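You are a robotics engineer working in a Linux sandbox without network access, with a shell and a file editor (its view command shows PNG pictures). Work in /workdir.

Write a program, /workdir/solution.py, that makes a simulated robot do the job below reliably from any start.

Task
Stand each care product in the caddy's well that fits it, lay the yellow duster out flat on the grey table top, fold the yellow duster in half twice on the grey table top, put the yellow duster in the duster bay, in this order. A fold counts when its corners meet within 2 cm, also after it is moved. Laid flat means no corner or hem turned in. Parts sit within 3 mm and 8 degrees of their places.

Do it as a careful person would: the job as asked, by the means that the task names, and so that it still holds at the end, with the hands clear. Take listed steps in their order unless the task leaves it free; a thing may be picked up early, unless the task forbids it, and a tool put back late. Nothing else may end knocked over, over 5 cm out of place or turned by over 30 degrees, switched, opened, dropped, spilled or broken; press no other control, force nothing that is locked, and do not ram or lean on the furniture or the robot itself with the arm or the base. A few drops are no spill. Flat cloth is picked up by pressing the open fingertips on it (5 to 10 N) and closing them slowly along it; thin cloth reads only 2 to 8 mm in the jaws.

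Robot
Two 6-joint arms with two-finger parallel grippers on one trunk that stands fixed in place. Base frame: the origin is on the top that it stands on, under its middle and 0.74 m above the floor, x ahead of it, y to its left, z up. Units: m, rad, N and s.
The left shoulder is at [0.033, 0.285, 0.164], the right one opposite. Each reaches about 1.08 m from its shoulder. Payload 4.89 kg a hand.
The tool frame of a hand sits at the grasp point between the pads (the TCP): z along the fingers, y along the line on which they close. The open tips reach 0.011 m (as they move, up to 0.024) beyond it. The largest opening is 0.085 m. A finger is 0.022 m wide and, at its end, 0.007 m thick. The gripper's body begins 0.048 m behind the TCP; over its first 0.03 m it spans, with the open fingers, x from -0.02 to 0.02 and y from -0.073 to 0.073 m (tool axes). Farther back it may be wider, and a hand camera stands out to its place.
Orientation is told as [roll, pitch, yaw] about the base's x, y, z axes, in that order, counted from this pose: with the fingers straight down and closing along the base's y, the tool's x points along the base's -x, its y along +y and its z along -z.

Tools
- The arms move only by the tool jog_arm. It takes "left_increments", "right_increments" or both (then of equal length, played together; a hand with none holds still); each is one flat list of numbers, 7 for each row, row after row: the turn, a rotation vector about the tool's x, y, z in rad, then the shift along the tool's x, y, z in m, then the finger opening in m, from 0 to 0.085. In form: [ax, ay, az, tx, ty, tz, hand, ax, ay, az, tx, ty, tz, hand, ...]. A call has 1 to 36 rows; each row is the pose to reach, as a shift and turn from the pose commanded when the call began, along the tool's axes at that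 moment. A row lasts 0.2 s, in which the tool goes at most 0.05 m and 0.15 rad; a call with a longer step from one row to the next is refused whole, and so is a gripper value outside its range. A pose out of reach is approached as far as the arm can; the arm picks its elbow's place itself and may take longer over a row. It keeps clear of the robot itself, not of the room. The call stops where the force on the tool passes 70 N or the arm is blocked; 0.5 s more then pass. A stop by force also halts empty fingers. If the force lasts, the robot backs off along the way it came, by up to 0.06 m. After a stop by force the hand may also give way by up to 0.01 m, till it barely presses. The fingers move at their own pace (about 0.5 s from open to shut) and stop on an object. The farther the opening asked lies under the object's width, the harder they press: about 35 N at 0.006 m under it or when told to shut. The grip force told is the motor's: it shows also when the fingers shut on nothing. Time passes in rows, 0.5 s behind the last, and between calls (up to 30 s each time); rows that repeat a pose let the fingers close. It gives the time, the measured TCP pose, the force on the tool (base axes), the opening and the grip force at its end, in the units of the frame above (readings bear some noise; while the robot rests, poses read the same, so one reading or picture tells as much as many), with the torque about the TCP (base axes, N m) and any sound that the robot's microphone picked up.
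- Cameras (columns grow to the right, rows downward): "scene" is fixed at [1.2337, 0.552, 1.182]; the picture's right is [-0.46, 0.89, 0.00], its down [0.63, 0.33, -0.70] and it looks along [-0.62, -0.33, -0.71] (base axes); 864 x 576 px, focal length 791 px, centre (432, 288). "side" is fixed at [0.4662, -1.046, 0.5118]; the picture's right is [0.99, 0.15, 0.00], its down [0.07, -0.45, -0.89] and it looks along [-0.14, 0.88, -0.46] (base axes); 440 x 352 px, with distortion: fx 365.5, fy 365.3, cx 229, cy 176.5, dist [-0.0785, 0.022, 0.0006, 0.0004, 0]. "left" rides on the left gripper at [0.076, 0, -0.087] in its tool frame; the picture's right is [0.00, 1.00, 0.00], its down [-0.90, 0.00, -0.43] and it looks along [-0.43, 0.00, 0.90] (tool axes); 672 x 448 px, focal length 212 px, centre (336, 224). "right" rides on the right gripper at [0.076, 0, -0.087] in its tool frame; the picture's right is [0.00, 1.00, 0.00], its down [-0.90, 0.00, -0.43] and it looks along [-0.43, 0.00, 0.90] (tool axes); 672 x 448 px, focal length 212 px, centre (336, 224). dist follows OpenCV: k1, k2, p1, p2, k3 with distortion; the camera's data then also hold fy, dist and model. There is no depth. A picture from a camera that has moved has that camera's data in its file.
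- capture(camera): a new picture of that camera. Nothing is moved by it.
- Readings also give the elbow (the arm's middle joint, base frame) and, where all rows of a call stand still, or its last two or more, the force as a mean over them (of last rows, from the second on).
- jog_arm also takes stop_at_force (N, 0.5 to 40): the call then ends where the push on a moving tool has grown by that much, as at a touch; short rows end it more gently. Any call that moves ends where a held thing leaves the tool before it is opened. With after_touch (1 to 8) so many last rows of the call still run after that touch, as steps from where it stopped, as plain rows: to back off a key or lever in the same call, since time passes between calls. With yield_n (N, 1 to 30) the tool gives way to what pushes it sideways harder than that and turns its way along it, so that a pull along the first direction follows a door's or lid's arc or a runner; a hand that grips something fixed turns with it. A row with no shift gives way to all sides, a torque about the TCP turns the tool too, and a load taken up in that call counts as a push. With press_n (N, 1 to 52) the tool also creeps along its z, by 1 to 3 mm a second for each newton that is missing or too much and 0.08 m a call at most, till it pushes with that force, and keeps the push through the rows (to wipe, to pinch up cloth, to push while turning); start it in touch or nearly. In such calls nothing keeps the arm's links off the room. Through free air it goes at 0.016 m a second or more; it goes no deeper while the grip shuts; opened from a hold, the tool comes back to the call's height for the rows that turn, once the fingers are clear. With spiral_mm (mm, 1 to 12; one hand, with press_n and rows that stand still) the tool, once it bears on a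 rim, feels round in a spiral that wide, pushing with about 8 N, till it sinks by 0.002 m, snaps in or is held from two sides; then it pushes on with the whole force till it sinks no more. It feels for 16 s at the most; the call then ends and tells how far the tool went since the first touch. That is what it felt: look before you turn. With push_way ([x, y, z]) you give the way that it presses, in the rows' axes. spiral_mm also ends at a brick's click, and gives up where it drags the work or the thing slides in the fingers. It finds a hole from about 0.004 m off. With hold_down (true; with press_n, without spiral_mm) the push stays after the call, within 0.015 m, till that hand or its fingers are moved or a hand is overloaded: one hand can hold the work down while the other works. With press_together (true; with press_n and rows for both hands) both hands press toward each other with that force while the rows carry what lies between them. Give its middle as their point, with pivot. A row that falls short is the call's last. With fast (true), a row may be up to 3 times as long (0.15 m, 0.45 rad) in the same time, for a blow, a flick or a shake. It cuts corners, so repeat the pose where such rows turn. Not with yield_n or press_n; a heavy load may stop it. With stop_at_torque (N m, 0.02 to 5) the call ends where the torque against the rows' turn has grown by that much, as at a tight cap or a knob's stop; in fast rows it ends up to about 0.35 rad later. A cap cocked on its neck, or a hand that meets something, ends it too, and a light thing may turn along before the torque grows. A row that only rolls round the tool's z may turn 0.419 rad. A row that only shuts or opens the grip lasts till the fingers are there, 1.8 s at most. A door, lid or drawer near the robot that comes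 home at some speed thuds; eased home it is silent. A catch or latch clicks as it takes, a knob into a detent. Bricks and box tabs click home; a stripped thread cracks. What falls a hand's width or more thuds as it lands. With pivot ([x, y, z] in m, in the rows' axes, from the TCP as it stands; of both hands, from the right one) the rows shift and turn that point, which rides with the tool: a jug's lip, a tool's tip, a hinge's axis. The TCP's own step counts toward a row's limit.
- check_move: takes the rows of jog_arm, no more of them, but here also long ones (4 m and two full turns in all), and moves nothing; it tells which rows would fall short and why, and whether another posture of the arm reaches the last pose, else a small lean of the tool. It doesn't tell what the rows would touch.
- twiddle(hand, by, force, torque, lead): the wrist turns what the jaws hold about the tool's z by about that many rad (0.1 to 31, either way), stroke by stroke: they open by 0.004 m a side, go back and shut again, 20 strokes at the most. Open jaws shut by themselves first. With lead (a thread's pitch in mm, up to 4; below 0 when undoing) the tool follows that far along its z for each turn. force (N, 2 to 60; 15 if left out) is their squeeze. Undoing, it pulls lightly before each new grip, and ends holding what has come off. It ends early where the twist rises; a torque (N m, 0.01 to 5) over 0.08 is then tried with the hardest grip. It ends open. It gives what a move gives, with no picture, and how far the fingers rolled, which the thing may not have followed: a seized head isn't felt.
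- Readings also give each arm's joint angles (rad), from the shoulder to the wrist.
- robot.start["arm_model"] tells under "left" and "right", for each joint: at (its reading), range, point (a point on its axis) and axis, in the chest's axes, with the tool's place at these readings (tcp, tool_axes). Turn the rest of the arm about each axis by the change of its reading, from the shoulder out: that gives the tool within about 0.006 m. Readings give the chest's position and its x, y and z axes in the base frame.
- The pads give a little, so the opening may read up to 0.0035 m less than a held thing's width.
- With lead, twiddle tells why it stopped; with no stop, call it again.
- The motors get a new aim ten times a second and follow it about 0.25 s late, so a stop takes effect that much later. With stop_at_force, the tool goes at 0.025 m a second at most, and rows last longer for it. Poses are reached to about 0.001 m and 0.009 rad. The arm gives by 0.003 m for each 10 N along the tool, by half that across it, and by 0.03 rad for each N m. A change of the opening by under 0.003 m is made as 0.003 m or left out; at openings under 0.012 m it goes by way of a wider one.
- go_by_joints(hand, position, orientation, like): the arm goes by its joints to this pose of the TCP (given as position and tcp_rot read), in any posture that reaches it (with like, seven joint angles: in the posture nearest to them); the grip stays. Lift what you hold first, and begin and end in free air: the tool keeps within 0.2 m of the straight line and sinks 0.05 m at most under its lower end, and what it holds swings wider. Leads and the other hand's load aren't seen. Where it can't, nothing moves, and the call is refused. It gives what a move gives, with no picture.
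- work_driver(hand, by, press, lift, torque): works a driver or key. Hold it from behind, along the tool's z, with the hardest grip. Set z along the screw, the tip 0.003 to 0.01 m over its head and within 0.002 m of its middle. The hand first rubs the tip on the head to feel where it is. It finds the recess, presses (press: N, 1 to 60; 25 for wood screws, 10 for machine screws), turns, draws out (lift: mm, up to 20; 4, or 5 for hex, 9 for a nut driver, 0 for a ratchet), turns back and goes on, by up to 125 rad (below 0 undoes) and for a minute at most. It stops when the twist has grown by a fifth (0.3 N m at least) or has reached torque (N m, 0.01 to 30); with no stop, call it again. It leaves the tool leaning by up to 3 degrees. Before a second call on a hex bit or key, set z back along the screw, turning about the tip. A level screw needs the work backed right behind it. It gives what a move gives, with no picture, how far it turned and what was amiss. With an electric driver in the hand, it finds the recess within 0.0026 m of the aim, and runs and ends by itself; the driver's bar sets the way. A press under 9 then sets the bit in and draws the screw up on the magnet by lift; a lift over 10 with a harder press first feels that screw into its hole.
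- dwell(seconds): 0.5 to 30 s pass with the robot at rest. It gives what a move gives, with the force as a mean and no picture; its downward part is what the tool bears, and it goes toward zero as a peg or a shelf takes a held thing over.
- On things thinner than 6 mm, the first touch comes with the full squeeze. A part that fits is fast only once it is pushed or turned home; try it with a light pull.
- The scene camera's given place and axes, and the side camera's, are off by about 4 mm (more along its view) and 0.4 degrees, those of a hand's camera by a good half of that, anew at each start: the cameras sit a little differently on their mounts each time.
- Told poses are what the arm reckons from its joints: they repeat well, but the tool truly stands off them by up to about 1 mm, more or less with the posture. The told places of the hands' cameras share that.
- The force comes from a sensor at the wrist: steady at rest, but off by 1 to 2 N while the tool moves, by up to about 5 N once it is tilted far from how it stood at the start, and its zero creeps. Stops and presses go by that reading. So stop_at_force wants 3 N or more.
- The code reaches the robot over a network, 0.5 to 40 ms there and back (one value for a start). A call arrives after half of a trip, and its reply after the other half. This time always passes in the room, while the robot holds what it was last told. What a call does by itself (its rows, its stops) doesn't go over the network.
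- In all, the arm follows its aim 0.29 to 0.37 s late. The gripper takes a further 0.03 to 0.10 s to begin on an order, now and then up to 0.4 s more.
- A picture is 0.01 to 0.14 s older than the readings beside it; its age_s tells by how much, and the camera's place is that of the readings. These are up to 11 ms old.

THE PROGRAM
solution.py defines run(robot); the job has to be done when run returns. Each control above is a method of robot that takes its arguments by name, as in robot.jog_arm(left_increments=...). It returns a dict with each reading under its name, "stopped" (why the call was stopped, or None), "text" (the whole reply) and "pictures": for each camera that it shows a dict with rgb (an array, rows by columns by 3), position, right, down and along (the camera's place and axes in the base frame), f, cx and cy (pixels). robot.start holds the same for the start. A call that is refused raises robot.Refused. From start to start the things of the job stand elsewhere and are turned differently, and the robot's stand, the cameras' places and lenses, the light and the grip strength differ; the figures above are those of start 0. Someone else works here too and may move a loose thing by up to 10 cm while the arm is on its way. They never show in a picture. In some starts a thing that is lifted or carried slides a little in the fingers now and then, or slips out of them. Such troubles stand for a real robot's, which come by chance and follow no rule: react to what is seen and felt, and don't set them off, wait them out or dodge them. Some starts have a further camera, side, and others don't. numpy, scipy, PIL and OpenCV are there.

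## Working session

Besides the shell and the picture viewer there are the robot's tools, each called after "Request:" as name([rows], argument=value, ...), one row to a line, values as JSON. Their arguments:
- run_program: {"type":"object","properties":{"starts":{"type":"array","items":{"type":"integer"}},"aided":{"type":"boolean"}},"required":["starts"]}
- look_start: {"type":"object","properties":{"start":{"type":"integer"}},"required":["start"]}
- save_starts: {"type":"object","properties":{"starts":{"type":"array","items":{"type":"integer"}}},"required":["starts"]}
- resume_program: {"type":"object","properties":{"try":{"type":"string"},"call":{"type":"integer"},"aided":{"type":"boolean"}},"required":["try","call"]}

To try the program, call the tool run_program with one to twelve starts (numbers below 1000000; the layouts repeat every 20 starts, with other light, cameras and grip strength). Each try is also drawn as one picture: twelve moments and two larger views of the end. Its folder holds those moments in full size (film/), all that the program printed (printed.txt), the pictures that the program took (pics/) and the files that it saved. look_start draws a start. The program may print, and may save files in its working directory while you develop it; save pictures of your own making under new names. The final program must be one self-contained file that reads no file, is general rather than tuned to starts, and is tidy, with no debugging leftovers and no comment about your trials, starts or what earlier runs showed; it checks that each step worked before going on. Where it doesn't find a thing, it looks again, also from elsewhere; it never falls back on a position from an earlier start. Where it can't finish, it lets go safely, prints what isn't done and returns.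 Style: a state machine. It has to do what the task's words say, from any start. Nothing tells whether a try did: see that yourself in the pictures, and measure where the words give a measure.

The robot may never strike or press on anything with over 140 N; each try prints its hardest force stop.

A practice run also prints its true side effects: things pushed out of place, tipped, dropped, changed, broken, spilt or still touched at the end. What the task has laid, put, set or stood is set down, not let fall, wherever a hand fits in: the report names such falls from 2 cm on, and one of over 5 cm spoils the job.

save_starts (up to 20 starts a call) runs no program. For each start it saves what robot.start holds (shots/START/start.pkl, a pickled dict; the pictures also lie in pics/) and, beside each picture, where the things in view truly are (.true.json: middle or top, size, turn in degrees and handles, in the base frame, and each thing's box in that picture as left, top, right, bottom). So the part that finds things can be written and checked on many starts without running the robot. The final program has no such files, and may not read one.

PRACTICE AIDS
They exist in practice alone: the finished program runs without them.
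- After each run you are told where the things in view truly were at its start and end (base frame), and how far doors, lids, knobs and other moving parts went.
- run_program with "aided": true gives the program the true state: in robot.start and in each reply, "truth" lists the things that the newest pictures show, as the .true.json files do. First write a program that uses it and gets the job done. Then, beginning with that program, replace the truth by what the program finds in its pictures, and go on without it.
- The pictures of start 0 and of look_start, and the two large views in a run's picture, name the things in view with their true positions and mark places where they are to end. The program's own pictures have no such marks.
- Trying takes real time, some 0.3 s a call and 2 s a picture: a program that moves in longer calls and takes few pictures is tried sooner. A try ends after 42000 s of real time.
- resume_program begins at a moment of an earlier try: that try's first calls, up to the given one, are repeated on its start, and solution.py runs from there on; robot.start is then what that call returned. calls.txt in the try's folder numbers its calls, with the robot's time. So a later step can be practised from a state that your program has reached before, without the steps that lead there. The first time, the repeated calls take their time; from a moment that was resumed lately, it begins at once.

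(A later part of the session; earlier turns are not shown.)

```bash
cd /workdir; cat src/42_fit.py src/43_products.py src/44_outline.py
```

```text
# ---------------------------------------------------------------- seeing rigid things

MOUNT_SPREAD = (0.004,) * 3 + (0.003,) * 3
POSTURE_SPREAD = (0.002,) * 3 + (0.0008,) * 3


def unhidden(picture, points, things):
    """Which of these points none of the things hides from the camera."""
    clear = picture.sees(picture.project(points))
    probes = points[:, None] + np.arange(0.003, 0.13, 0.004)[:, None] * unit(picture.place - points)[:, None]
    for thing, margin in things:
        clear &= thing.distance(probes).min(-1) > margin
    return clear


def nearest_edges(picture, thing, others, reach):
    """Wire points that show, with the normal there, the nearest edge's pixel and its weight."""
    wire = thing.wire
    index = np.flatnonzero(wire.shown((picture.place - thing.origin) @ thing.axes))
    points = thing.origin + wire.points[index] @ thing.axes.T
    clear = unhidden(picture, points, [(thing, -0.0006)] + [(other, 0.0015) for other in others])
    index, points = index[clear], points[clear]
    pixels = picture.project(points)
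    tangents = picture.project(points + wire.tangents[index] @ thing.axes.T) - pixels
    normals = unit(across(tangents))
    offsets = np.arange(-reach - 0.5, reach + 0.51, 0.5)
    x, y = (sampled(slope, pixels[:, None] + offsets[:, None] * normals[:, None]) for slope in picture.slopes)
    a, b = normals.T[:, :, None, None]
    strength = norm(a * x + b * y) - 0.7 * norm(a * y - b * x)
    before, middle, after = strength[:, :-2], strength[:, 1:-1], strength[:, 2:]
    peaks = np.where((middle >= before) & (middle > after), np.clip(middle - 0.015, 0, None), 0)
    clarity = peaks / (peaks + 0.06)
    pick = np.arange(len(index)), (clarity * np.exp(-0.5 * (offsets[1:-1] / reach) ** 2)).argmax(1)
    bend = np.minimum((before + after - 2 * middle)[pick], -1e-6)
    found = offsets[1:-1][pick[1]] + 0.25 * np.clip((before - after)[pick] / bend, -1, 1)
    length = np.minimum(norm(tangents) / 3, 1.0)
    return wire.points[index], normals, pixels + found[:, None] * normals, length, clarity[pick]


def fit(pictures, make, spreads, others=(), reaches=(5, 3, 2, 1.5)):
    """Fit make(change) to the edges in the pictures; gives the change and the share of edges met."""
    spreads = np.asarray(spreads, float)
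    change, met = np.zeros(len(spreads)), 0.0

    def misses(x):
        thing = make(x * spreads)
        return np.concatenate([dot(picture.project(thing.origin + points @ thing.axes.T) - pixels, normals)
                               for picture, (points, normals, pixels, _, _) in zip(pictures, edges)])

    for reach in reaches:
        thing = make(change * spreads)
        edges = [nearest_edges(picture, thing, others, reach) for picture in pictures]
        length, clarity = (np.concatenate([found[k] for found in edges]) for k in (3, 4))
        for _ in range(4):
            miss = misses(change)
            slopes = np.column_stack([(misses(change + 0.01 * step) - miss) / 0.01 for step in np.eye(len(change))])
            weighted = slopes.T * 2.0 * length * clarity / (1 + (3 * miss / reach) ** 2)
            change -= np.linalg.solve(weighted @ slopes + np.eye(len(change)), weighted @ miss + change)
        met = length @ (np.minimum(2.5 * clarity, 1) / (1 + (misses(change) / 0.8) ** 4)) / (length.sum() + 2.0)
    return change * spreads, met


def edge_likeness(picture, wire, origins, axes):
    """For many placings of a wire: the edge length met in the picture, that in view, and all of it."""
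    placing, index = np.nonzero(wire.shown(np.einsum("ni,nij->nj", picture.place - origins, axes)))
    points, tangents = (np.einsum("nij,nj->ni", axes[placing], part[index]) for part in (wire.points, wire.tangents))
    points += origins[placing]
    pixels = picture.project(points)
    x, y = (picture.project(points + tangents) - pixels).T
    length = np.clip(np.hypot(x, y), 1e-6, 50)
    grain, seen = sampled(picture.grain, pixels), picture.sees(pixels)
    agreement = (grain[:, 0] * (x * x - y * y) + grain[:, 1] * 2 * x * y) / length
    return np.array([np.bincount(placing, values, len(origins)) for values in (agreement * seen, length * seen, length)])


def likeness(pictures, measure, model, origins, axes):
    """The mean of a measure over the pictures, each counting by how much of the thing it shows."""
    scores = []
    for first in range(0, len(origins), 4000):
        part = slice(first, first + 4000)
        met, seen, full = np.stack([measure(picture, model, origins[part], axes[part]) for picture in pictures], 1)
        full = np.maximum(full, 1e-12)
        scores.append((met / full).sum(0) / ((seen / full).sum(0) + 0.3))
    return np.concatenate(scores)


def spread_out(xs, ys):
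    return at_height(np.stack(np.meshgrid(xs, ys), -1).reshape(-1, 2), 0.0)


def fit_caddy(pictures, caddy, others=(), reaches=(5, 3, 2, 1.5)):
    def make(change):
        return Caddy(caddy.origin + (*change[:2], 0), caddy.yaw + change[2])

    change, met = fit(pictures, make, (0.01, 0.01, 0.05), others, reaches)
    return make(change), met


def find_caddy(pictures, others=()):
    """Search the table for the caddy; gives it and the share of its edges that were met."""
    places = spread_out(np.arange(0.10, 0.44, 0.005), np.arange(0.08, 0.58, 0.005))
    wire = Caddy.wire
    sparse = Wire(wire.points[::4], wire.tangents[::4], wire.faces[:, ::4], wire.sharp[::4])
    for yaws in ((0.0,), np.arange(-0.5, 0.51, 0.04)):
        origins, turns = np.tile(places, (len(yaws), 1)), np.repeat(yaws, len(places))
        best = likeness(pictures, edge_likeness, sparse, origins, turned_axes(turns)).argmax()
        caddy, met = fit_caddy(pictures, Caddy(origins[best], turns[best]), others)
        if met > 0.5:
            break
    return caddy, met


def calibrate(pictures, caddy):
    """Find how a camera sits on its mount from pictures of the caddy, taken with different turns.

    Each picture may be a little off by itself, as the arm is in each posture.
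    """
    def make(change):
        for picture, own in zip(pictures, change[9:].reshape(-1, 6)):
            picture.remount(change[3:9] + own)
        return Caddy(caddy.origin + (*change[:2], 0), caddy.yaw + change[2])

    spreads = (0.01, 0.01, 0.05) + MOUNT_SPREAD + POSTURE_SPREAD * len(pictures)
    change, met = fit(pictures, make, spreads, reaches=(8, 6, 4, 3, 2, 1.5))
    return make(change), change[3:9], met


TABLE_SIZE = np.array([0.70, 1.20])


def find_table(pictures):
    """The table top's least and greatest (x, y), from the first long edges ahead and to the right."""
    xs, ys = np.arange(0.25, 0.76, 0.003), np.arange(-0.10, -0.86, -0.003)
    plane = spread_out(xs, ys).reshape(len(ys), len(xs), 3)
    edges = []
    for places, lines, along in ((xs, plane[ys > -0.42].swapaxes(0, 1), (0, 0.003, 0)),
                                 (ys, plane[:, xs < 0.48], (0.003, 0, 0))):
        met, seen = 0.0, 0.0
        for picture in pictures:
            pixels = picture.project(lines)
            heading, free = direction(2 * bearing(picture.project(lines + along) - pixels)), picture.sees(pixels)
            met, seen = met + (free * dot(sampled(picture.grain, pixels), heading)).sum(1), seen + free.sum(1)
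        straight = met / (seen + 10)
        edges.append(places[np.argmax(straight > 0.6 * straight.max())])
    front, right = edges
    return np.array([[front - TABLE_SIZE[0], right], [front, right + TABLE_SIZE[1]]])


def colour_likeness(picture, skin, origins, axes):
    """For many placings of a product: the area with the right colour, that in view, and all of it."""
    points, normals, colours = skin
    eyes = unit(np.einsum("ni,nij->nj", picture.place - origins, axes) - points.mean(0))
    areas = eyes @ normals.T
    placing, index = np.nonzero(areas > 0.3 * norm(normals))
    pixels = picture.project(origins[placing] + np.einsum("nij,nj->ni", axes[placing], points[index]))
    middle, spread = np.moveaxis(np.array(list(COLOURS.values()))[colours[index]], 1, 0)
    off = (sampled(picture.tints, pixels) - middle) / spread
    area, seen = areas[placing, index], picture.sees(pixels)
    return np.array([np.bincount(placing, values, len(origins))
                     for values in (area * seen * np.exp(-dot(off, off) / 4), area * seen, area)])


def product_likeness(pictures, product):
    """How well edges and colours speak for each of a product's placings, from 0 to 1."""
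    kind, origins = product.kind, np.reshape(product.origin, (-1, 3))
    axes = np.broadcast_to(product.axes, (len(origins), 3, 3))
    colour = likeness(pictures, colour_likeness, kind.skin, origins, axes)
    likely = np.argsort(-colour)[:6000]
    edges = np.zeros(len(origins))
    edges[likely] = likeness(pictures, edge_likeness, kind.wire, origins[likely], axes[likely])
    return np.sqrt(np.maximum(edges, 0) * colour)


def fit_product(pictures, product, others, slack=0.0):
    """Fit a standing or lying product; with slack it may rest higher and aslant, as on cloth."""
    half = product.kind.height / 2

    def make(change):
        yaw, tilt = product.yaw + change[3], product.tilt + change[4]
        return Product(product.kind, product.middle + change[:3] - half * turned_axes(yaw, tilt)[:, 2], yaw, tilt)

    turns = product.kind.square or not product.upright
    spreads = (0.005, 0.005, 0.0005 + 0.01 * slack, 0.2 if turns else 1e-6, 1e-6 + 0.2 * slack)
    change, met = fit(pictures, make, spreads, others)
    return make(change), met


def busy(pictures, points):
    """Which of these points have edges around them in most of the pictures that show them."""
    votes = 0
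    for picture in pictures:
        pixels = picture.project(points)
        edges = cv2.dilate(np.uint8(norm(picture.grain) > 0.25), np.ones((29, 29), np.uint8))
        votes = votes + picture.sees(pixels) * (sampled(edges, pixels) - 0.6)
    return votes > 0


def rated(pictures, product, others, slack=0.0):
    """The product fitted anew, and how sure the pictures make it."""
    product, met = fit_product(pictures, product, others, slack)
    return product_likeness(pictures, product)[0] * math.sqrt(met), product


def sightings(pictures, kind, places, tilt, others, slack=0.0):
    """The best few (likeness, product) for a kind that rests with this tilt on one of these places."""
    rise = kind.height / 2 * math.cos(tilt) + kind.radius * math.sin(tilt)
    heights = (rise,) if tilt else (0.2 * kind.height, kind.height)
    places = places[np.any([busy(pictures, places + height * UP) for height in heights], 0)] + rise * UP
    for other in others:
        places = places[other.distance(places) > 0.5 * kind.radius]
    if not len(places):
        return []
    yaws = np.arange(24) * math.pi / 12 if tilt else np.arange(4 if kind.square else 1) * math.pi / 8
    yaws, middles = np.repeat(yaws, len(places)), np.tile(places, (len(yaws), 1))
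    origins = middles - kind.height / 2 * turned_axes(yaws, tilt)[..., 2]
    scores, found = product_likeness(pictures, Product(kind, origins, yaws, tilt)), []
    while len(found) < 4 and scores.max() > 0.12:
        best = scores.argmax()
        found.append(rated(pictures, Product(kind, origins[best], yaws[best], tilt), others, slack))
        scores[(norm(middles - middles[best]) < 0.015) & (np.cos(yaws - yaws[best]) > 0)] = 0
    return found


def in_plain_view(picture, product, others):
    points = product.point(np.linspace(0.1, 1.0, 4)[:, None] * product.kind.height)
    pixels = picture.project(points)
    return (norm(product.middle - picture.place) < 0.45 and np.abs(pixels[:, 0] - picture.centre[0]).max() < 280
            and pixels[:, 1].min() > 12 and unhidden(picture, points, [(other, 0.004) for other in others]).all())


def fit_held(picture, product, others):
    """Fit a held product, whose yaw is the hand's: it may have slid and tilted between the pads."""
    kind, axes = product.kind, turned_axes(product.yaw)

    def shifted(start, change):
        tilt = start.tilt + change[3]
        pivot = start.point(kind.grip_height) + axes @ change[:3]
        return Product(kind, pivot - kind.grip_height * turned_axes(start.yaw, tilt)[:, 2], start.yaw, tilt)

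    found = []
    for out, down, tilt in [(0, 0, 0)] + list(itertools.product((0, -0.005, 0.005), (0.005, 0.011), (0, -0.1, 0.1))):
        start = shifted(product, np.array([out, 0, -down, tilt]))
        change, met = fit([picture], lambda change: shifted(start, change), (0.001, 0.001, 0.0015, 0.012), others, (3, 2, 1.5))
        found.append((met - 0.06 * bool(down) - 0.03 * bool(out) - 0.03 * bool(tilt), shifted(start, change)))
        if found[0][0] > 0.88:
            break
    return max(found, key=lambda pair: pair[0])


# ---------------------------------------------------------------- seeing the duster

SIDE = 0.32
MAP_CORNER, MAP_CELL, MAP_SHAPE = np.array([0.0, -0.66]), 0.0015, (440, 880)
MAP = MAP_CORNER + MAP_CELL * np.stack(np.indices(MAP_SHAPE), -1)


def disc(radius):
    size = 2 * round(radius / MAP_CELL) + 1
    return cv2.getStructuringElement(cv2.MORPH_ELLIPSE, (size, size))


@dataclass
class Corner:
    """A corner of an outline with its two edges, as directions and straight lengths."""
    place: np.ndarray
    edges: np.ndarray
    lengths: np.ndarray

    @property
    def angle(self):
        return math.acos(np.clip(self.edges[0] @ self.edges[1], -1, 1))

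    @property
    def inward(self):
        return unit(self.edges.sum(0))


class Outline:
    """The duster's outline on the table, counterclockwise in even steps."""
    STEP = 0.002

    def __init__(self, mask, unseen):
        contour = max(cv2.findContours(np.uint8(mask), cv2.RETR_EXTERNAL, cv2.CHAIN_APPROX_NONE)[0], key=len)
        cells = contour[:, 0, ::-1]
        line = ndimage.gaussian_filter1d(MAP_CORNER + MAP_CELL * cells, 1.0, axis=0, mode="wrap")
        line = np.vstack([line, line[:1]])
        way = np.concatenate([[0], np.cumsum(norm(np.diff(line, axis=0)))])
        steps = np.arange(0, way[-1], self.STEP)
        self.points = np.stack([np.interp(steps, way, line[:, k]) for k in range(2)], -1)
        if dot(across(self.points), np.roll(self.points, -1, 0)).sum() < 0:
            self.points = self.points[::-1]
        self.area = mask.sum() * MAP_CELL ** 2
        self.middle = MAP[mask].mean(0)
        self.cut = cv2.dilate(np.uint8(unseen), disc(0.004))[tuple(cells.T)].mean()
        self.corners = self.find_corners()

    def run(self, index, first, last):
        """The points from first to last (m) along the outline, counted from one of them."""
        steps = np.arange(round(abs(first) / self.STEP), round(abs(last) / self.STEP) + 1)
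        return self.points[(index + int(np.sign(last)) * steps) % len(self.points)]

    def edge(self, index, way):
        """The straight edge that leaves a point: a point on it, its direction and its length."""
        near = self.run(index, 0.008, way * 0.04)
        heading = unit(near[-4:].mean(0) - near[:4].mean(0))
        points = self.run(index, 0.0, way * 1.6 * SIDE)
        chords = unit(points[5:] - points[0])
        bulge = np.tril(np.abs(across(chords) @ (points[5:] - points[0]).T)).max(1)
        bent = np.flatnonzero(bulge > 0.004 + 0.035 * norm(points[5:] - points[0]))
        end = points[5:][bent[0] - 1 if len(bent) else -1]
        return near.mean(0), heading, norm(end - points[0])

    def find_corners(self):
        reach = round(0.016 / self.STEP)
        ahead, behind = (np.roll(self.points, k, 0) - self.points for k in (-reach, reach))
        bend = wrap(bearing(ahead) - bearing(-behind))
        peaks = (bend == ndimage.maximum_filter1d(bend, 2 * reach + 1, mode="wrap")) & (bend > 0.5)
        corners = []
        for index in np.flatnonzero(peaks):
            (a, u, m), (b, v, n) = self.edge(index, 1), self.edge(index, -1)
            place = self.points[index]
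            if abs(across(u) @ v) > 0.5:
                crossing = a + u * (across(b - a) @ v) / (across(u) @ v)
                place = crossing if norm(crossing - place) < 0.006 else place
            corners.append(Corner(place, np.array([u, v]), np.array([m, n])))
        return corners

    def extent(self, heading):
        along = self.points @ heading
        return along.min(), along.max()

    def ends(self):
        """The two points of the outline that lie farthest apart."""
        spans = norm(self.points[:, None] - self.points)
        return self.points[list(np.unravel_index(spans.argmax(), spans.shape))]

    def corner_near(self, place):
        return min(self.corners, key=lambda corner: norm(corner.place - place))


class TableMap:
    """Finds the duster from above, and remembers the yellow paint marks that it must ignore."""

    def __init__(self):
        self.marks = np.zeros(MAP_SHAPE, bool)

    def outline(self, picture, ignored, z=0.002):
        pixels = picture.project(at_height(MAP, z))
        colour, free = sampled(picture.colour, pixels), picture.sees(pixels) & ~ignored
        yellow = free & (yellowness(colour) > 0.33) & (colour[..., 0] > 0.3)
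        yellow = cv2.morphologyEx(np.uint8(yellow), cv2.MORPH_OPEN, disc(0.0015)) > 0
        labels, count = ndimage.label(yellow & ~self.marks)
        sizes = np.bincount(labels.ravel(), (yellowness(colour) > 0.42).ravel())[1:]
        if not count or sizes.max() * MAP_CELL ** 2 < 0.005:
            return None
        cloth = ndimage.binary_fill_holes(labels == 1 + sizes.argmax())
        apart = free & (cv2.dilate(np.uint8(cloth), disc(0.02)) == 0)
        self.marks[apart] = cv2.dilate(np.uint8(yellow & apart), disc(0.003))[apart] > 0
        cloth |= yellow & self.marks & (cv2.morphologyEx(np.uint8(cloth), cv2.MORPH_CLOSE, disc(0.12)) > 0)
        return Outline(cloth, ~free)
```

```bash
cd /workdir; cat src/50_plan.py src/55_pinch.py src/60_scene.py
```

```text
# ---------------------------------------------------------------- planning looks and grips

CAMERA = np.array([0.076, 0.0, -0.087])
STANDING_LEANS = (0.0, -0.2, 0.26, -0.35, 0.45, 0.7, 0.95)
FALLEN_LEANS = (-0.65, 0.95, -0.5, 1.1, -0.8, 0.8, 1.25, -0.3, 0.5, 0.0)
PAD_INSET, PICK_PLAY, PLACE_PLAY = 0.010, 0.028, 0.010


def view_poses(hands, hand, target, distance, things):
    """The poses from which a hand's camera looks down on a point from this far, the plainest first."""
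    yaws, pitches = (grid.ravel() for grid in np.meshgrid(np.arange(12) * math.pi / 6, (0, -0.3, 0.3, -0.55, 0.55)))
    poses = make_pose([0, 0, 0], yaws, pitches)
    poses[:, :3] = target - tool_axes(poses) @ (CAMERA + distance * unit([-0.15, 0, 1]))
    poses = hands.arm[hand].unwound(poses)
    clear = hands.gap(hand, poses, OPEN, things, hands.parked[OTHER[hand]]) > 0.015
    poses = poses[clear & hands.reachable(hand, poses)]
    return poses[np.argsort(np.abs(poses[:, 4]) + 0.1 * np.abs(poses[:, 3]))]


def grip_pose(product, yaw, lean):
    """The pose that has the pads on a product at its grip height, the hand leaning from its axis."""
    kind = product.kind
    pitch = lean + product.tilt * np.cos(yaw - product.yaw)
    pose = make_pose(product.point(kind.grip_height), yaw, pitch)
    tip_above_table = pose[..., 2] - PAD_INSET * np.cos(pitch) - 0.011 * np.abs(np.sin(pitch))
    pose[..., 2] += np.maximum(0.002 - tip_above_table, 0)
    pose[..., :3] -= (tip_length(kind.width) - PAD_INSET) * tool_axes(pose)[..., 2]
    return pose


def hover_rise(product):
    kind = product.kind
    return 0.035 + (kind.height - kind.grip_height if product.upright else kind.radius + 0.02)


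@dataclass
class Grip:
    """How a product sits in a hand: its foot in the tool frame, and the hand's lean from its axis."""
    kind: Kind
    foot: np.ndarray
    lean: float

    @classmethod
    def of(cls, product, pose):
        foot = (product.origin - pose[:3]) @ tool_axes(pose)
        return cls(product.kind, foot, pose[4] - product.tilt * math.cos(pose[3] - product.yaw))

    def product(self, pose):
        return Product(self.kind, pose[:3] + tool_axes(pose) @ self.foot, pose[3], pose[4] - self.lean)

    def pose(self, foot, yaw):
        """The hand's pose that has the product upright on this point."""
        pose = make_pose(foot, yaw, self.lean)
        pose[..., :3] -= tool_axes(pose) @ self.foot
        return pose

    @property
    def balls(self):
        axis = -np.array([-math.sin(self.lean), 0, math.cos(self.lean)])
        radius = self.kind.radius * (1.3 if self.kind.square else 1.0)
        return strung([(self.foot + 0.5 * radius * axis, self.foot + (self.kind.height - 0.5 * radius) * axis, 8, radius)])


@dataclass
class Transfer:
    cost: float
    hand: str
    product: Product
    goal: Product
    lean: float
    pick: np.ndarray
    place: np.ndarray


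def best_hold(hands, hand, product, lean, play, things):
    """The best (cost, pose) for reaching down to a product, or None."""
    kind = product.kind
    count = 2 if not product.upright else 4 if kind.square else 24
    poses = hands.arm[hand].unwound(grip_pose(product, product.yaw + np.arange(count) * 2 * math.pi / count, lean))
    poses = poses[np.abs(poses[:, 4]) < 1.3]
    if not len(poses):
        return None
    column = np.array([moved(poses, (0, 0, rise)) for rise in (0.0, 0.02, 0.04, 0.065, 0.095, 0.125)])
    gaps = hands.gap(hand, column, min(OPEN, kind.width + play), things, hands.parked[OTHER[hand]]).min(0)
    costs = np.maximum(0.014 - gaps, 0) * 150 + 0.15 * np.abs(poses[:, 3]) + 2.0 * np.abs(poses[:, 4])
    costs[(gaps < 0.002) | ~hands.reachable(hand, column).all(0)] = np.inf
    best = np.argmin(costs)
    return (costs[best], poses[best]) if np.isfinite(costs[best]) else None


def plan_transfer(hands, product, goals, things):
    """The best Transfer of a product to the first of these goals that it can be brought to, or None."""
    picks = {}
    for goal in goals:
        plans = []
        for lean, hand in itertools.product(STANDING_LEANS if product.upright else FALLEN_LEANS, HANDS):
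            if product.upright and plans and min(plan.cost for plan in plans) < 4.0 * abs(lean):
                break
            if (lean, hand) not in picks:
                picks[lean, hand] = (best_hold(hands, hand, product, lean, PICK_PLAY, things)
                                     or best_hold(hands, hand, product, lean, PLACE_PLAY, things))
            pick = picks[lean, hand]
            place = pick and best_hold(hands, hand, goal, lean, PLACE_PLAY, things)
            if place:
                change = 0.0 if norm(hands.aim[OTHER[hand]] - hands.parked[OTHER[hand]]) < 0.05 else 0.4
                plans.append(Transfer(pick[0] + place[0] + change, hand, product, goal, lean, pick[1], place[1]))
        if plans:
            return min(plans, key=lambda plan: plan.cost)
    return None


def roomy_opening(hands, hand, pose, kind, things):
    """As wide an opening for reaching round a product as its neighbours allow."""
    column = np.array([moved(pose, (0, 0, rise)) for rise in (0.0, 0.02, 0.04)])
    for play in np.linspace(PICK_PLAY, PLACE_PLAY, 4):
        opening = min(OPEN, kind.width + play)
        if hands.gap(hand, column, opening, things, hands.parked[OTHER[hand]]).min() > 0.002:
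            break
    return opening


# ---------------------------------------------------------------- carrying cloth

PINCH_OPENING, PINCH_FORCE, HOVER = 0.035, 7.0, 0.07
TIP = tip_length(0.0)
CLOTH_IN_JAWS = 0.0007


@dataclass
class Pinch:
    """Cloth is swept along the line `inward` against a finger that stands at `place`.

    The way lists the fingertips' stations as (x, y, z, turn). The turn counts from
    the pinch. The hand leans sideways by `lean`, so that both tips stay level.
    """
    place: np.ndarray
    inward: np.ndarray
    lean: float = 0.0
    opening: float = PINCH_OPENING
    way: np.ndarray = None

    def poses(self, arm, flipped):
        """The hand's poses: above the cloth, on it, closed, and along the way."""
        first = self.place - self.inward * self.opening / 2
        stations = np.vstack([[*first, HOVER, 0], [*first, 0, 0], [*self.place, 0, 0], self.way])
        side = 1 if flipped else -1
        poses = make_pose(stations[:, :3], bearing(self.inward) + side * math.pi / 2 + stations[:, 3], side * self.lean)
        poses[:, :3] -= TIP * tool_axes(poses)[..., 2]
        poses[:, 3] += arm.unwound(poses[0])[3] - poses[0, 3]
        return poses


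def turned(v, angle):
    return v * math.cos(angle) + across(v) * math.sin(angle)


def with_way(pinches, stations, stretch=0.0):
    """The pinches, led as one rigid pair whose middle passes these (x, y, z, turn)."""
    middle = np.mean([pinch.place for pinch in pinches], 0)
    led = []
    for pinch in pinches:
        offset = pinch.place - middle + unit(pinch.place - middle) * stretch / 2
        way = [[*(turned(offset, turn) + (x, y)), z, turn] for x, y, z, turn in stations]
        led.append(replace(pinch, way=np.array(way)))
    return led


def plan_pinches(hands, pinches, things):
    """The (cost, {hand: (pinch, poses)}) that carries out these pinches best, or None."""
    options = {}
    for hand, index, flipped in itertools.product(HANDS, range(len(pinches)), (False, True)):
        poses = pinches[index].poses(hands.arm[hand], flipped)
        body = hands.arm[hand].body(np.linspace(poses[:-1], poses[1:], 3, axis=1)[:, 1:], pinches[index].opening)
        balls = whole(body)
        gap = np.minimum(own_gap(body) - OWN_MARGIN, room_gap(balls, things)).min()
        if gap > 0:
            cost = 0.2 * np.abs(poses[:, 3]).mean() + norm(poses[:, :2] - hands.arm[hand].foot[:2]).mean()
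            options[hand, index, flipped] = (cost, gap, balls, poses)
    plans = []
    for keys in itertools.combinations(options, len(pinches)):
        if len({key[0] for key in keys}) == len({key[1] for key in keys}) == len(pinches):
            costs, gaps, balls, poses = zip(*(options[key] for key in keys))
            idle = OTHER[keys[0][0]]
            other = balls[1] if len(keys) > 1 else whole(hands.body(idle, PARKED[idle]))
            gap = min(*gaps, ball_gap(balls[0], other).min() - ARMS_MARGIN)
            if gap > 0:
                plan = {key[0]: (pinches[key[1]], way) for key, way in zip(keys, poses)}
                plans.append((sum(costs) + 100 * max(0.015 - gap, 0), plan))
    return min(plans, key=lambda plan: plan[0], default=None)


# ---------------------------------------------------------------- what is known of the table

SURE, DOUBTFUL = 0.32, 0.22
CALM = 0.25


class Scene:
    """Takes the pictures and keeps track of table, caddy and products."""

    def __init__(self, hands):
        self.hands = hands
        self.mounts = {hand: np.zeros(6) for hand in HANDS}
        self.recent = deque(maxlen=8)
        self.table = self.caddy = None
        self.loose, self.last_seen = {}, {}
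        self.seated, self.given_up = [], []

    def products(self, without=None):
        seats = [self.caddy.seat(kind) for kind in self.seated]
        return [product for product in seats + list(self.loose.values()) if product.kind != without]

    def things(self, without=None):
        return [self.caddy] + self.products(without) if self.caddy else []

    @property
    def missing(self):
        return [kind for kind in KINDS if kind not in (*self.loose, *self.seated, *self.given_up)]

    def note(self, product):
        kind = product.kind
        self.forget(kind)
        self.last_seen[kind] = product.middle
        if product.upright and norm(product.origin - self.caddy.seat(kind).origin) < 0.0045:
            self.seated.append(kind)
        else:
            self.loose[kind] = product

    def forget(self, kind):
        self.loose.pop(kind, None)
        self.seated = [other for other in self.seated if other != kind]

    def see(self, hand):
        """A picture from a hand's camera, once the arm has come to rest."""
        hands = self.hands
        time.sleep(CALM)
        shot = hands.call("capture", camera=hand)["pictures"][hand]
        arms = [hands.arm[arm].body(hands.pose(arm), np.clip(hands.width(arm), 0, OPEN)) for arm in HANDS]
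        self.recent.append(Picture(shot, joined(*map(whole, arms)), self.mounts[hand]))
        return self.recent[-1]

    def look_at(self, target, distance, choice=0):
        """Look down on a point with whichever hand can; choice picks another side to look from."""
        hands, things = self.hands, self.things()
        for hand in sorted(HANDS, key=lambda hand: abs(target[1] - 0.08 - hands.arm[hand].foot[1])):
            poses = view_poses(hands, hand, target, distance, things)
            if choice:
                poses = poses[np.abs(poses[:, 4]) > 0.1]
            if len(poses):
                hands.arrange({hand: poses[3 * choice % len(poses)]}, things)
                return self.see(hand)
        raise Trouble("no pose to look from")

    def calibrate(self, hand):
        """Look at the caddy from several sides, which tells how the hand's camera is mounted."""
        hands, things = self.hands, self.things()
        poses = view_poses(hands, hand, self.caddy.to_base(BLOCK_TOP * UP), 0.19, things)
        pictures = []
        while len(poses) and len(pictures) < 3:
            pose, poses = poses[0], poses[np.abs(wrap(poses[:, 3] - poses[0, 3])) > 1.2]
            poses = poses[np.argsort(np.abs(poses[:, 4]) + 0.2 * np.abs(poses[:, 3] - pose[3]))]
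            try:
                hands.arrange({hand: pose}, things, lowest=0.09)
            except Trouble:
                continue
            pictures.append(self.see(hand))
        if len(pictures) > 1:
            caddy, mount, met = calibrate(pictures, self.caddy)
            if met > 0.65:
                self.caddy, self.mounts[hand] = caddy, mount

    def refit_caddy(self, picture, held=()):
        """Fit the caddy to a picture, and search for it if it has been moved; tells whether it showed."""
        caddy, met = fit_caddy([picture], self.caddy, self.products() + list(held))
        if met < 0.55:
            caddy, met = find_caddy([picture], held)
            caddy, met = fit_caddy([picture], caddy, [*map(caddy.seat, self.seated), *held])
        if met >= 0.55:
            self.caddy = caddy
        return met >= 0.55

    def places(self, pictures):
        """Points of the table and the caddy that a product could rest on, as far as they are in view."""
        places = spread_out(*(np.arange(low + 0.01, high, 0.005) for low, high in self.table.T))
        places = places[np.any([picture.sees(picture.project(places)) & (norm(places - picture.place) < 0.6)
                                for picture in pictures], 0)]
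        on_block = self.caddy.distance(at_height(places, 0.02)) < 0
        places[:, 2] = np.where(on_block, BLOCK_TOP, np.where(self.caddy.footprint(places) < 0, BAY_FLOOR, 0))
        return places

    def find(self, pictures, tilt=0.0, rise=0.0, slack=0.0):
        """Look in these pictures for the missing products, resting with this tilt."""
        places, found = self.places(pictures) + rise * UP, []
        wells = np.array([self.caddy.seat(kind).origin for kind in KINDS])
        for kind in self.missing:
            others = self.products()
            found += sightings(pictures, kind, np.vstack([places, wells]), tilt, others, slack)
        for score, product in sorted(found, key=lambda pair: -pair[0]):
            vacant = all(other.distance(product.middle) > 0.004 for other in self.products())
            if score > SURE + 0.04 * slack and vacant and product.kind in self.missing:
                self.note(product)

    def review(self, picture):
        """Check the products that a picture shows plainly, and forget those that are no longer there."""
        for product in self.products():
            others = self.products(product.kind)
            if product.upright and in_plain_view(picture, product, others):
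                score, fitted = rated([picture], product, others)
                if score < DOUBTFUL:
                    self.forget(product.kind)
                elif product.kind in self.loose and norm(fitted.origin - product.origin) > 0.005:
                    self.note(fitted)

    def bare(self, spot, radius):
        """Whether the newest picture of a spot on the table shows no cloth there."""
        points = spot + at_height(radius * np.array([0.5, 1.0])[:, None, None] * direction(np.arange(12) * math.pi / 6), 0.0)
        for picture in reversed(self.recent):
            pixels = picture.project(points)
            if picture.sees(pixels).all():
                return (yellowness(sampled(picture.colour, pixels)) < 0.33).all()
        return False

    def free_spots(self, product):
        """Places on the table to stand a product for a while, the handiest first."""
        spots = spread_out(np.arange(0.24, self.table[1, 0] - 0.08, 0.04), np.arange(-0.42, 0.2, 0.04))
        room = room_gap((spots[:, None] + 0.02 * UP, np.array([product.kind.radius])), self.things(product.kind))
        costs = (norm(spots[:, :2] - (0.36, -0.12)) + 0.5 * norm(spots[:, :2] - product.middle[:2])
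                 + 5 * np.maximum(0.08 - room, 0))
        if product.upright and product.origin[2] < 0.003:
            costs[norm(spots - product.origin) < 0.06] = np.inf
        order = [i for i in np.argsort(costs) if room[i] > 0.03 and np.isfinite(costs[i])]
        bare = (spots[i] for i in order if self.bare(spots[i], product.kind.radius + 0.015))
        return [Product(product.kind, spot) for spot in itertools.islice(bare, 8)]
```

```bash
cd /workdir; cat src/70_stock.py
```

```text
# ---------------------------------------------------------------- the steps for the products

CADDY_VIEWS = make_pose([[0.48, 0.33, 0.30], [0.42, 0.45, 0.40], [0.42, 0.20, 0.40]], 0.0, 0.15)
TABLE_VIEWS = np.array([[0.52, -0.28, 0.26, 0.0, 0.1, 0], [0.36, -0.28, 0.26, 0.0, 0.45, 0], [0.42, -0.10, 0.26, 0.3, 0.3, 0]])
SEARCH_POINTS = ((0.42, -0.15), (0.22, -0.15), (0.42, -0.42), (0.24, -0.40), (0.42, 0.15), (0.2, 0.12),
                 (0.42, 0.42), (0.24, 0.45), (0.08, -0.14), (0.08, 0.16))
SQUEEZE, LIFT = 0.005, 0.08
WELL_DEPTH = BLOCK_TOP - WELL_FLOOR


class ProductSteps:
    """The states that bring the products into their wells."""

    def __init__(self, hands, scene):
        self.hands, self.scene = hands, scene
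        self.transfer = self.grip = None
        self.tries = Counter()

    def survey(self):
        hands, scene = self.hands, self.scene
        hands.parked["right"] = PARKING["right"][-1]
        for view in CADDY_VIEWS:
            hands.arrange({"left": view, "right": TABLE_VIEWS[0]}, [], lowest=0.16)
            caddy, met = find_caddy([scene.see("left")])
            if met > 0.45:
                break
        else:
            raise Trouble("the caddy was not found")
        scene.caddy, pictures = caddy, [scene.see("right")]
        scene.calibrate("left")
        for view in TABLE_VIEWS[1:]:
            hands.arrange({"right": view}, scene.things())
            pictures.append(scene.see("right"))
        scene.calibrate("right")
        for picture in pictures:
            picture.remount(scene.mounts["right"])
        scene.table = find_table(pictures)
        scene.find(pictures)
        return State.SEARCH

    def search(self):
        """Look for the missing products: first where they were last seen, then all over the table."""
        scene, pictures = self.scene, []
        last = [scene.last_seen[kind][:2] for kind in scene.missing if kind in scene.last_seen][:1]
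        for index, point in enumerate(3 * last + list(SEARCH_POINTS)):
            if not scene.missing:
                break
            try:
                pictures.append(scene.look_at(at_height(point, 0.0), 0.33, index if index < 3 * len(last) else 0))
            except Trouble:
                continue
            if norm(np.subtract(point, scene.caddy.origin[:2])) < 0.2:
                scene.refit_caddy(pictures[-1])
            scene.review(pictures[-1])
            scene.find(pictures[-2:])
            scene.find(pictures[-2:], math.pi / 2)
            if last and index == 2:
                for tilt, rise in ((math.pi / 2, 0.012), (1.15, 0), (0.75, 0), (0.35, 0), (math.pi / 2, 0.028)):
                    scene.find(pictures, tilt, rise, slack=1.0)
        scene.given_up += scene.missing
        return State.CHOOSE

    def choose(self):
        """Plan the next transfer: into a well if that is possible, else to a free spot."""
        hands, scene = self.hands, self.scene
        if scene.missing:
            return State.SEARCH
        hands.choose_parking(scene.things())
        waiting = [scene.loose[kind] for kind in KINDS if kind in scene.loose and self.tries[kind] < 10]
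        waiting.sort(key=lambda product: product.upright)
        if not waiting:
            return State.CHECK_WELLS
        for product in waiting:
            kind, things = product.kind, scene.things(product.kind)
            seat = scene.caddy.seat(kind)
            self.transfer = None
            if product.upright and self.leaves_room(seat, waiting):
                self.transfer = plan_transfer(hands, product, [seat], things)
            if not self.transfer and self.tries[kind, "moved"] < 3:
                self.transfer = plan_transfer(hands, product, scene.free_spots(product), things)
            if self.transfer:
                self.tries[kind] += 1
                return State.PICK
        if hands.out_of_reach:
            hands.out_of_reach.clear()
            return State.CHOOSE
        return State.CHECK_WELLS

    def leaves_room(self, seat, waiting):
        """Whether the lower products can still be put in their wells once this one is in."""
        caddy = self.scene.caddy
        things = [caddy, seat, *map(caddy.seat, self.scene.seated)]
        lower = [caddy.seat(other.kind) for other in waiting if KINDS.index(other.kind) < KINDS.index(seat.kind)]
        return all(any(best_hold(self.hands, "left", other, lean, PLACE_PLAY, things) for lean in STANDING_LEANS[:3])
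                   for other in lower)

    def locate(self, product, pictures):
        """Fit the product to be picked to the newest pictures; None if it is not there."""
        scene = self.scene
        score, fitted = rated(pictures, product, scene.products(product.kind), slack=float(not product.upright))
        if score < DOUBTFUL + 0.03:
            scene.forget(product.kind)
            return None
        scene.note(fitted)
        return fitted

    def pick(self):
        hands, scene, transfer = self.hands, self.scene, self.transfer
        hand, product, kind = transfer.hand, transfer.product, transfer.product.kind
        opening = roomy_opening(hands, hand, transfer.pick, kind, scene.things(kind))
        hover = moved(transfer.pick, (0, 0, hover_rise(product)))
        hands.arrange({hand: hover}, scene.things(), {hand: opening})

        earlier = [] if product.upright else list(scene.recent)[-2:]
        picture = scene.see(hand)
        scene.review(picture)
        fitted = self.locate(product, earlier + [picture])
        if scene.missing:
            scene.find([picture])
            return State.CHOOSE
        pose = self.regripped(hand, fitted, transfer.pick)
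        column = np.linspace(pose, hover, 4)
        if norm(fitted.middle - product.middle) > 0.008 or hands.gap(hand, column, opening, scene.things(kind)).min() < -0.002:
            return State.CHOOSE

        if hands.move({hand: [moved(pose, z=hover[2] - 0.02), pose]}, stop_at_force=6):
            if hands.pose(hand)[2] > pose[2] + 0.004:
                scene.forget(kind)
                raise Trouble(f"the hand met something on its way to the {kind.name}")
        fitted = self.locate(fitted, [scene.see(hand)] + ([] if product.upright else [picture]))
        if not fitted:
            raise Trouble(f"the {kind.name} is not between the fingers")
        error = self.regripped(hand, fitted, pose) - hands.pose(hand)
        if product.upright and (norm(error[:2]) > 0.002 or abs(error[3]) > 0.04):
            hands.go({hand: hands.aim[hand] + error * (1, 1, 0, 1, 0, 0)})

        hands.grip({hand: kind.width - SQUEEZE})
        self.grip = Grip.of(fitted, hands.pose(hand))
        self.grip.foot[1] = 0.0
        scene.forget(kind)
        hands.load[hand] = self.grip.balls
        if not self.holding():
            raise Trouble(f"the {kind.name} was not gripped")
        return State.CARRY

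    def regripped(self, hand, product, pose):
        """The planned grip, moved to where the product turned out to be."""
        yaw = pose[3]
        if product.kind.square or not product.upright:
            yaw += wrap(product.yaw - yaw, math.pi / 2 if product.upright else math.pi)
        return grip_pose(product, yaw, self.transfer.lean)

    def holding(self):
        return self.grip is not None and -0.0045 < self.hands.width(self.transfer.hand) - self.grip.kind.width < 0.004

    def go_holding(self, path):
        self.hands.go({self.transfer.hand: path})
        if not self.holding():
            raise Trouble(f"the {self.grip.kind.name} has slipped")

    def carry(self):
        hands, scene, transfer = self.hands, self.scene, self.transfer
        hand, goal = transfer.hand, transfer.goal
        for_well = goal.origin[2] > 0
        lifted = moved(hands.aim[hand], (0, 0, LIFT + (0.0 if transfer.product.upright else 0.04)))
        over = self.grip.pose(at_height(goal.origin, 0.125 if for_well else LIFT), transfer.place[3])
        if self.grip.product(hands.aim[hand]).origin[2] < 0.07:
            self.go_holding(lifted)
        way = hands.route(hand, over, scene.things(), lowest=min(hands.aim[hand][2], over[2]))
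        if way is None:
            hands.out_of_reach.append((hand, over))
            raise Trouble(f"no clear way for the {goal.kind.name}")
        self.go_holding(way)
        return State.INSERT if for_well else State.SET_DOWN

    def measure_grip(self):
        """See how the product sits in the fingers now; gives the picture and the product."""
        hand = self.transfer.hand
        picture, pose = self.scene.see(hand), self.hands.pose(hand)
        met, product = fit_held(picture, self.grip.product(pose), self.scene.products())
        if met > 0.5:
            self.grip = Grip.of(product, pose)
        return picture, self.grip.product(pose)

    def aim_at(self, foot, yaw):
        """The aim that brings the held product upright onto this point, as the hand now reads."""
        hand = self.transfer.hand
        return self.hands.aim[hand] + self.grip.pose(foot, yaw) - self.hands.pose(hand)

    def insert(self):
        hands, scene, transfer = self.hands, self.scene, self.transfer
        hand, kind, yaw = transfer.hand, self.grip.kind, transfer.place[3]
        picture, held = self.measure_grip()
        scene.refit_caddy(picture, [held])
        if norm(scene.caddy.seat(kind).origin - transfer.goal.origin) > 0.006:
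            return self.redirect([scene.caddy.seat(kind)])
        for attempt in range(3):
            self.go_holding(self.aim_at(at_height(scene.caddy.seat(kind).origin, BLOCK_TOP + 0.028), yaw))
            picture, held = self.measure_grip()
            if not scene.refit_caddy(picture, [held]):
                raise Trouble("the wells do not show")
            if kind.square:
                yaw += wrap(scene.caddy.yaw - yaw, math.pi / 2)
            home = self.aim_at(scene.caddy.seat(kind).origin, yaw)
            if self.lower_into_well(home):
                return self.let_go()
        raise Trouble(f"the {kind.name} does not go into its well")

    def lower_into_well(self, home):
        """Lower the product until it bears on something, feel for the well if that is the rim."""
        hands, hand = self.hands, self.transfer.hand
        down = (-UP @ tool_axes(home)).tolist()

        def height():
            if not self.holding():
                raise Trouble(f"the {self.grip.kind.name} has slipped")
            return hands.pose(hand)[2] - home[2]

        self.go_holding(moved(home, (0, 0, WELL_DEPTH + 0.014)))
        hands.move({hand: moved(home, (0, 0, -0.008))}, stop_at_force=8)
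        if height() > 0.013:
            hands.play({hand: [hands.aim[hand]] * 2}, press_n=8, spiral_mm=3, push_way=down)
        if 0.005 < height() < 0.017:
            hands.play({hand: [hands.aim[hand]] * 5}, press_n=14, push_way=down)
        return height() < 0.013

    def set_down(self):
        hands, hand, goal = self.hands, self.transfer.hand, self.transfer.goal
        self.tries[goal.kind, "moved"] += 1
        self.measure_grip()
        home = self.aim_at(goal.origin, self.transfer.place[3])
        self.go_holding(moved(home, (0, 0, 0.02)))
        hands.move({hand: moved(home, (0, 0, -0.012))}, stop_at_force=5)
        return self.let_go()

    def let_go(self):
        """Open the hand, draw it up, and see that the product stands where it was put."""
        hands, scene, hand, kind = self.hands, self.scene, self.transfer.hand, self.grip.kind
        product = self.grip.product(hands.pose(hand))
        in_well = scene.caddy.footprint(product.origin) < 0
        hands.grip({hand: min(OPEN, kind.width + PLACE_PLAY)})
        self.grip = hands.load[hand] = None
        scene.note(scene.caddy.seat(kind) if in_well else Product(kind, at_height(product.origin, 0.0), product.yaw))
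        hands.go({hand: moved(hands.aim[hand], (0, 0, 0.11))})
        picture = scene.see(hand)
        if in_well:
            scene.refit_caddy(picture)
        scene.review(picture)
        return State.CHOOSE

    def redirect(self, goals):
        """Give the held product another goal, the first of these that can be reached."""
        for goal in goals:
            place = best_hold(self.hands, self.transfer.hand, goal, self.grip.lean, PLACE_PLAY, self.scene.things())
            if place:
                self.transfer = replace(self.transfer, goal=goal, place=place[1])
                return State.CARRY
        raise Trouble(f"no place for the {self.grip.kind.name}")

    def recover(self):
        """After trouble: stand a product that is still held on the table, or look for one that fell."""
        hands, scene = self.hands, self.scene
        if self.holding():
            return self.redirect(scene.free_spots(self.grip.product(hands.pose(self.transfer.hand))))
        if self.grip:
            scene.last_seen[self.grip.kind] = hands.pose(self.transfer.hand)[:3]
            self.release_crooked(self.transfer.hand)
        self.grip, hands.load = None, dict.fromkeys(HANDS)
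        hands.rise(0.17)
        scene.recent = deque(list(scene.recent)[-4:], maxlen=8)
        return State.CHOOSE if scene.table is not None else State.SURVEY

    def release_crooked(self, hand):
        """Set down and let go what sits in the fingers in some unplanned way."""
        hands = self.hands
        if hands.width(hand) > hands.opening[hand] + 0.002 and hands.reading[f"{hand}_gripper_force"] > 5:
            hands.move({hand: moved(hands.aim[hand], z=0.01)}, stop_at_force=5)
            hands.grip({hand: min(OPEN, hands.width(hand) + 0.02)})

    def check_wells(self):
        """Look at the caddy aslant and see that each product stands in its well."""
        scene = self.scene
        self.tries["check"] += 1
        picture = scene.look_at(scene.caddy.to_base(0.05 * UP), 0.27, self.tries["check"])
        scene.refit_caddy(picture)
        scene.review(picture)
        return State.SEARCH if scene.missing and self.tries["check"] < 4 else State.INSPECT
```

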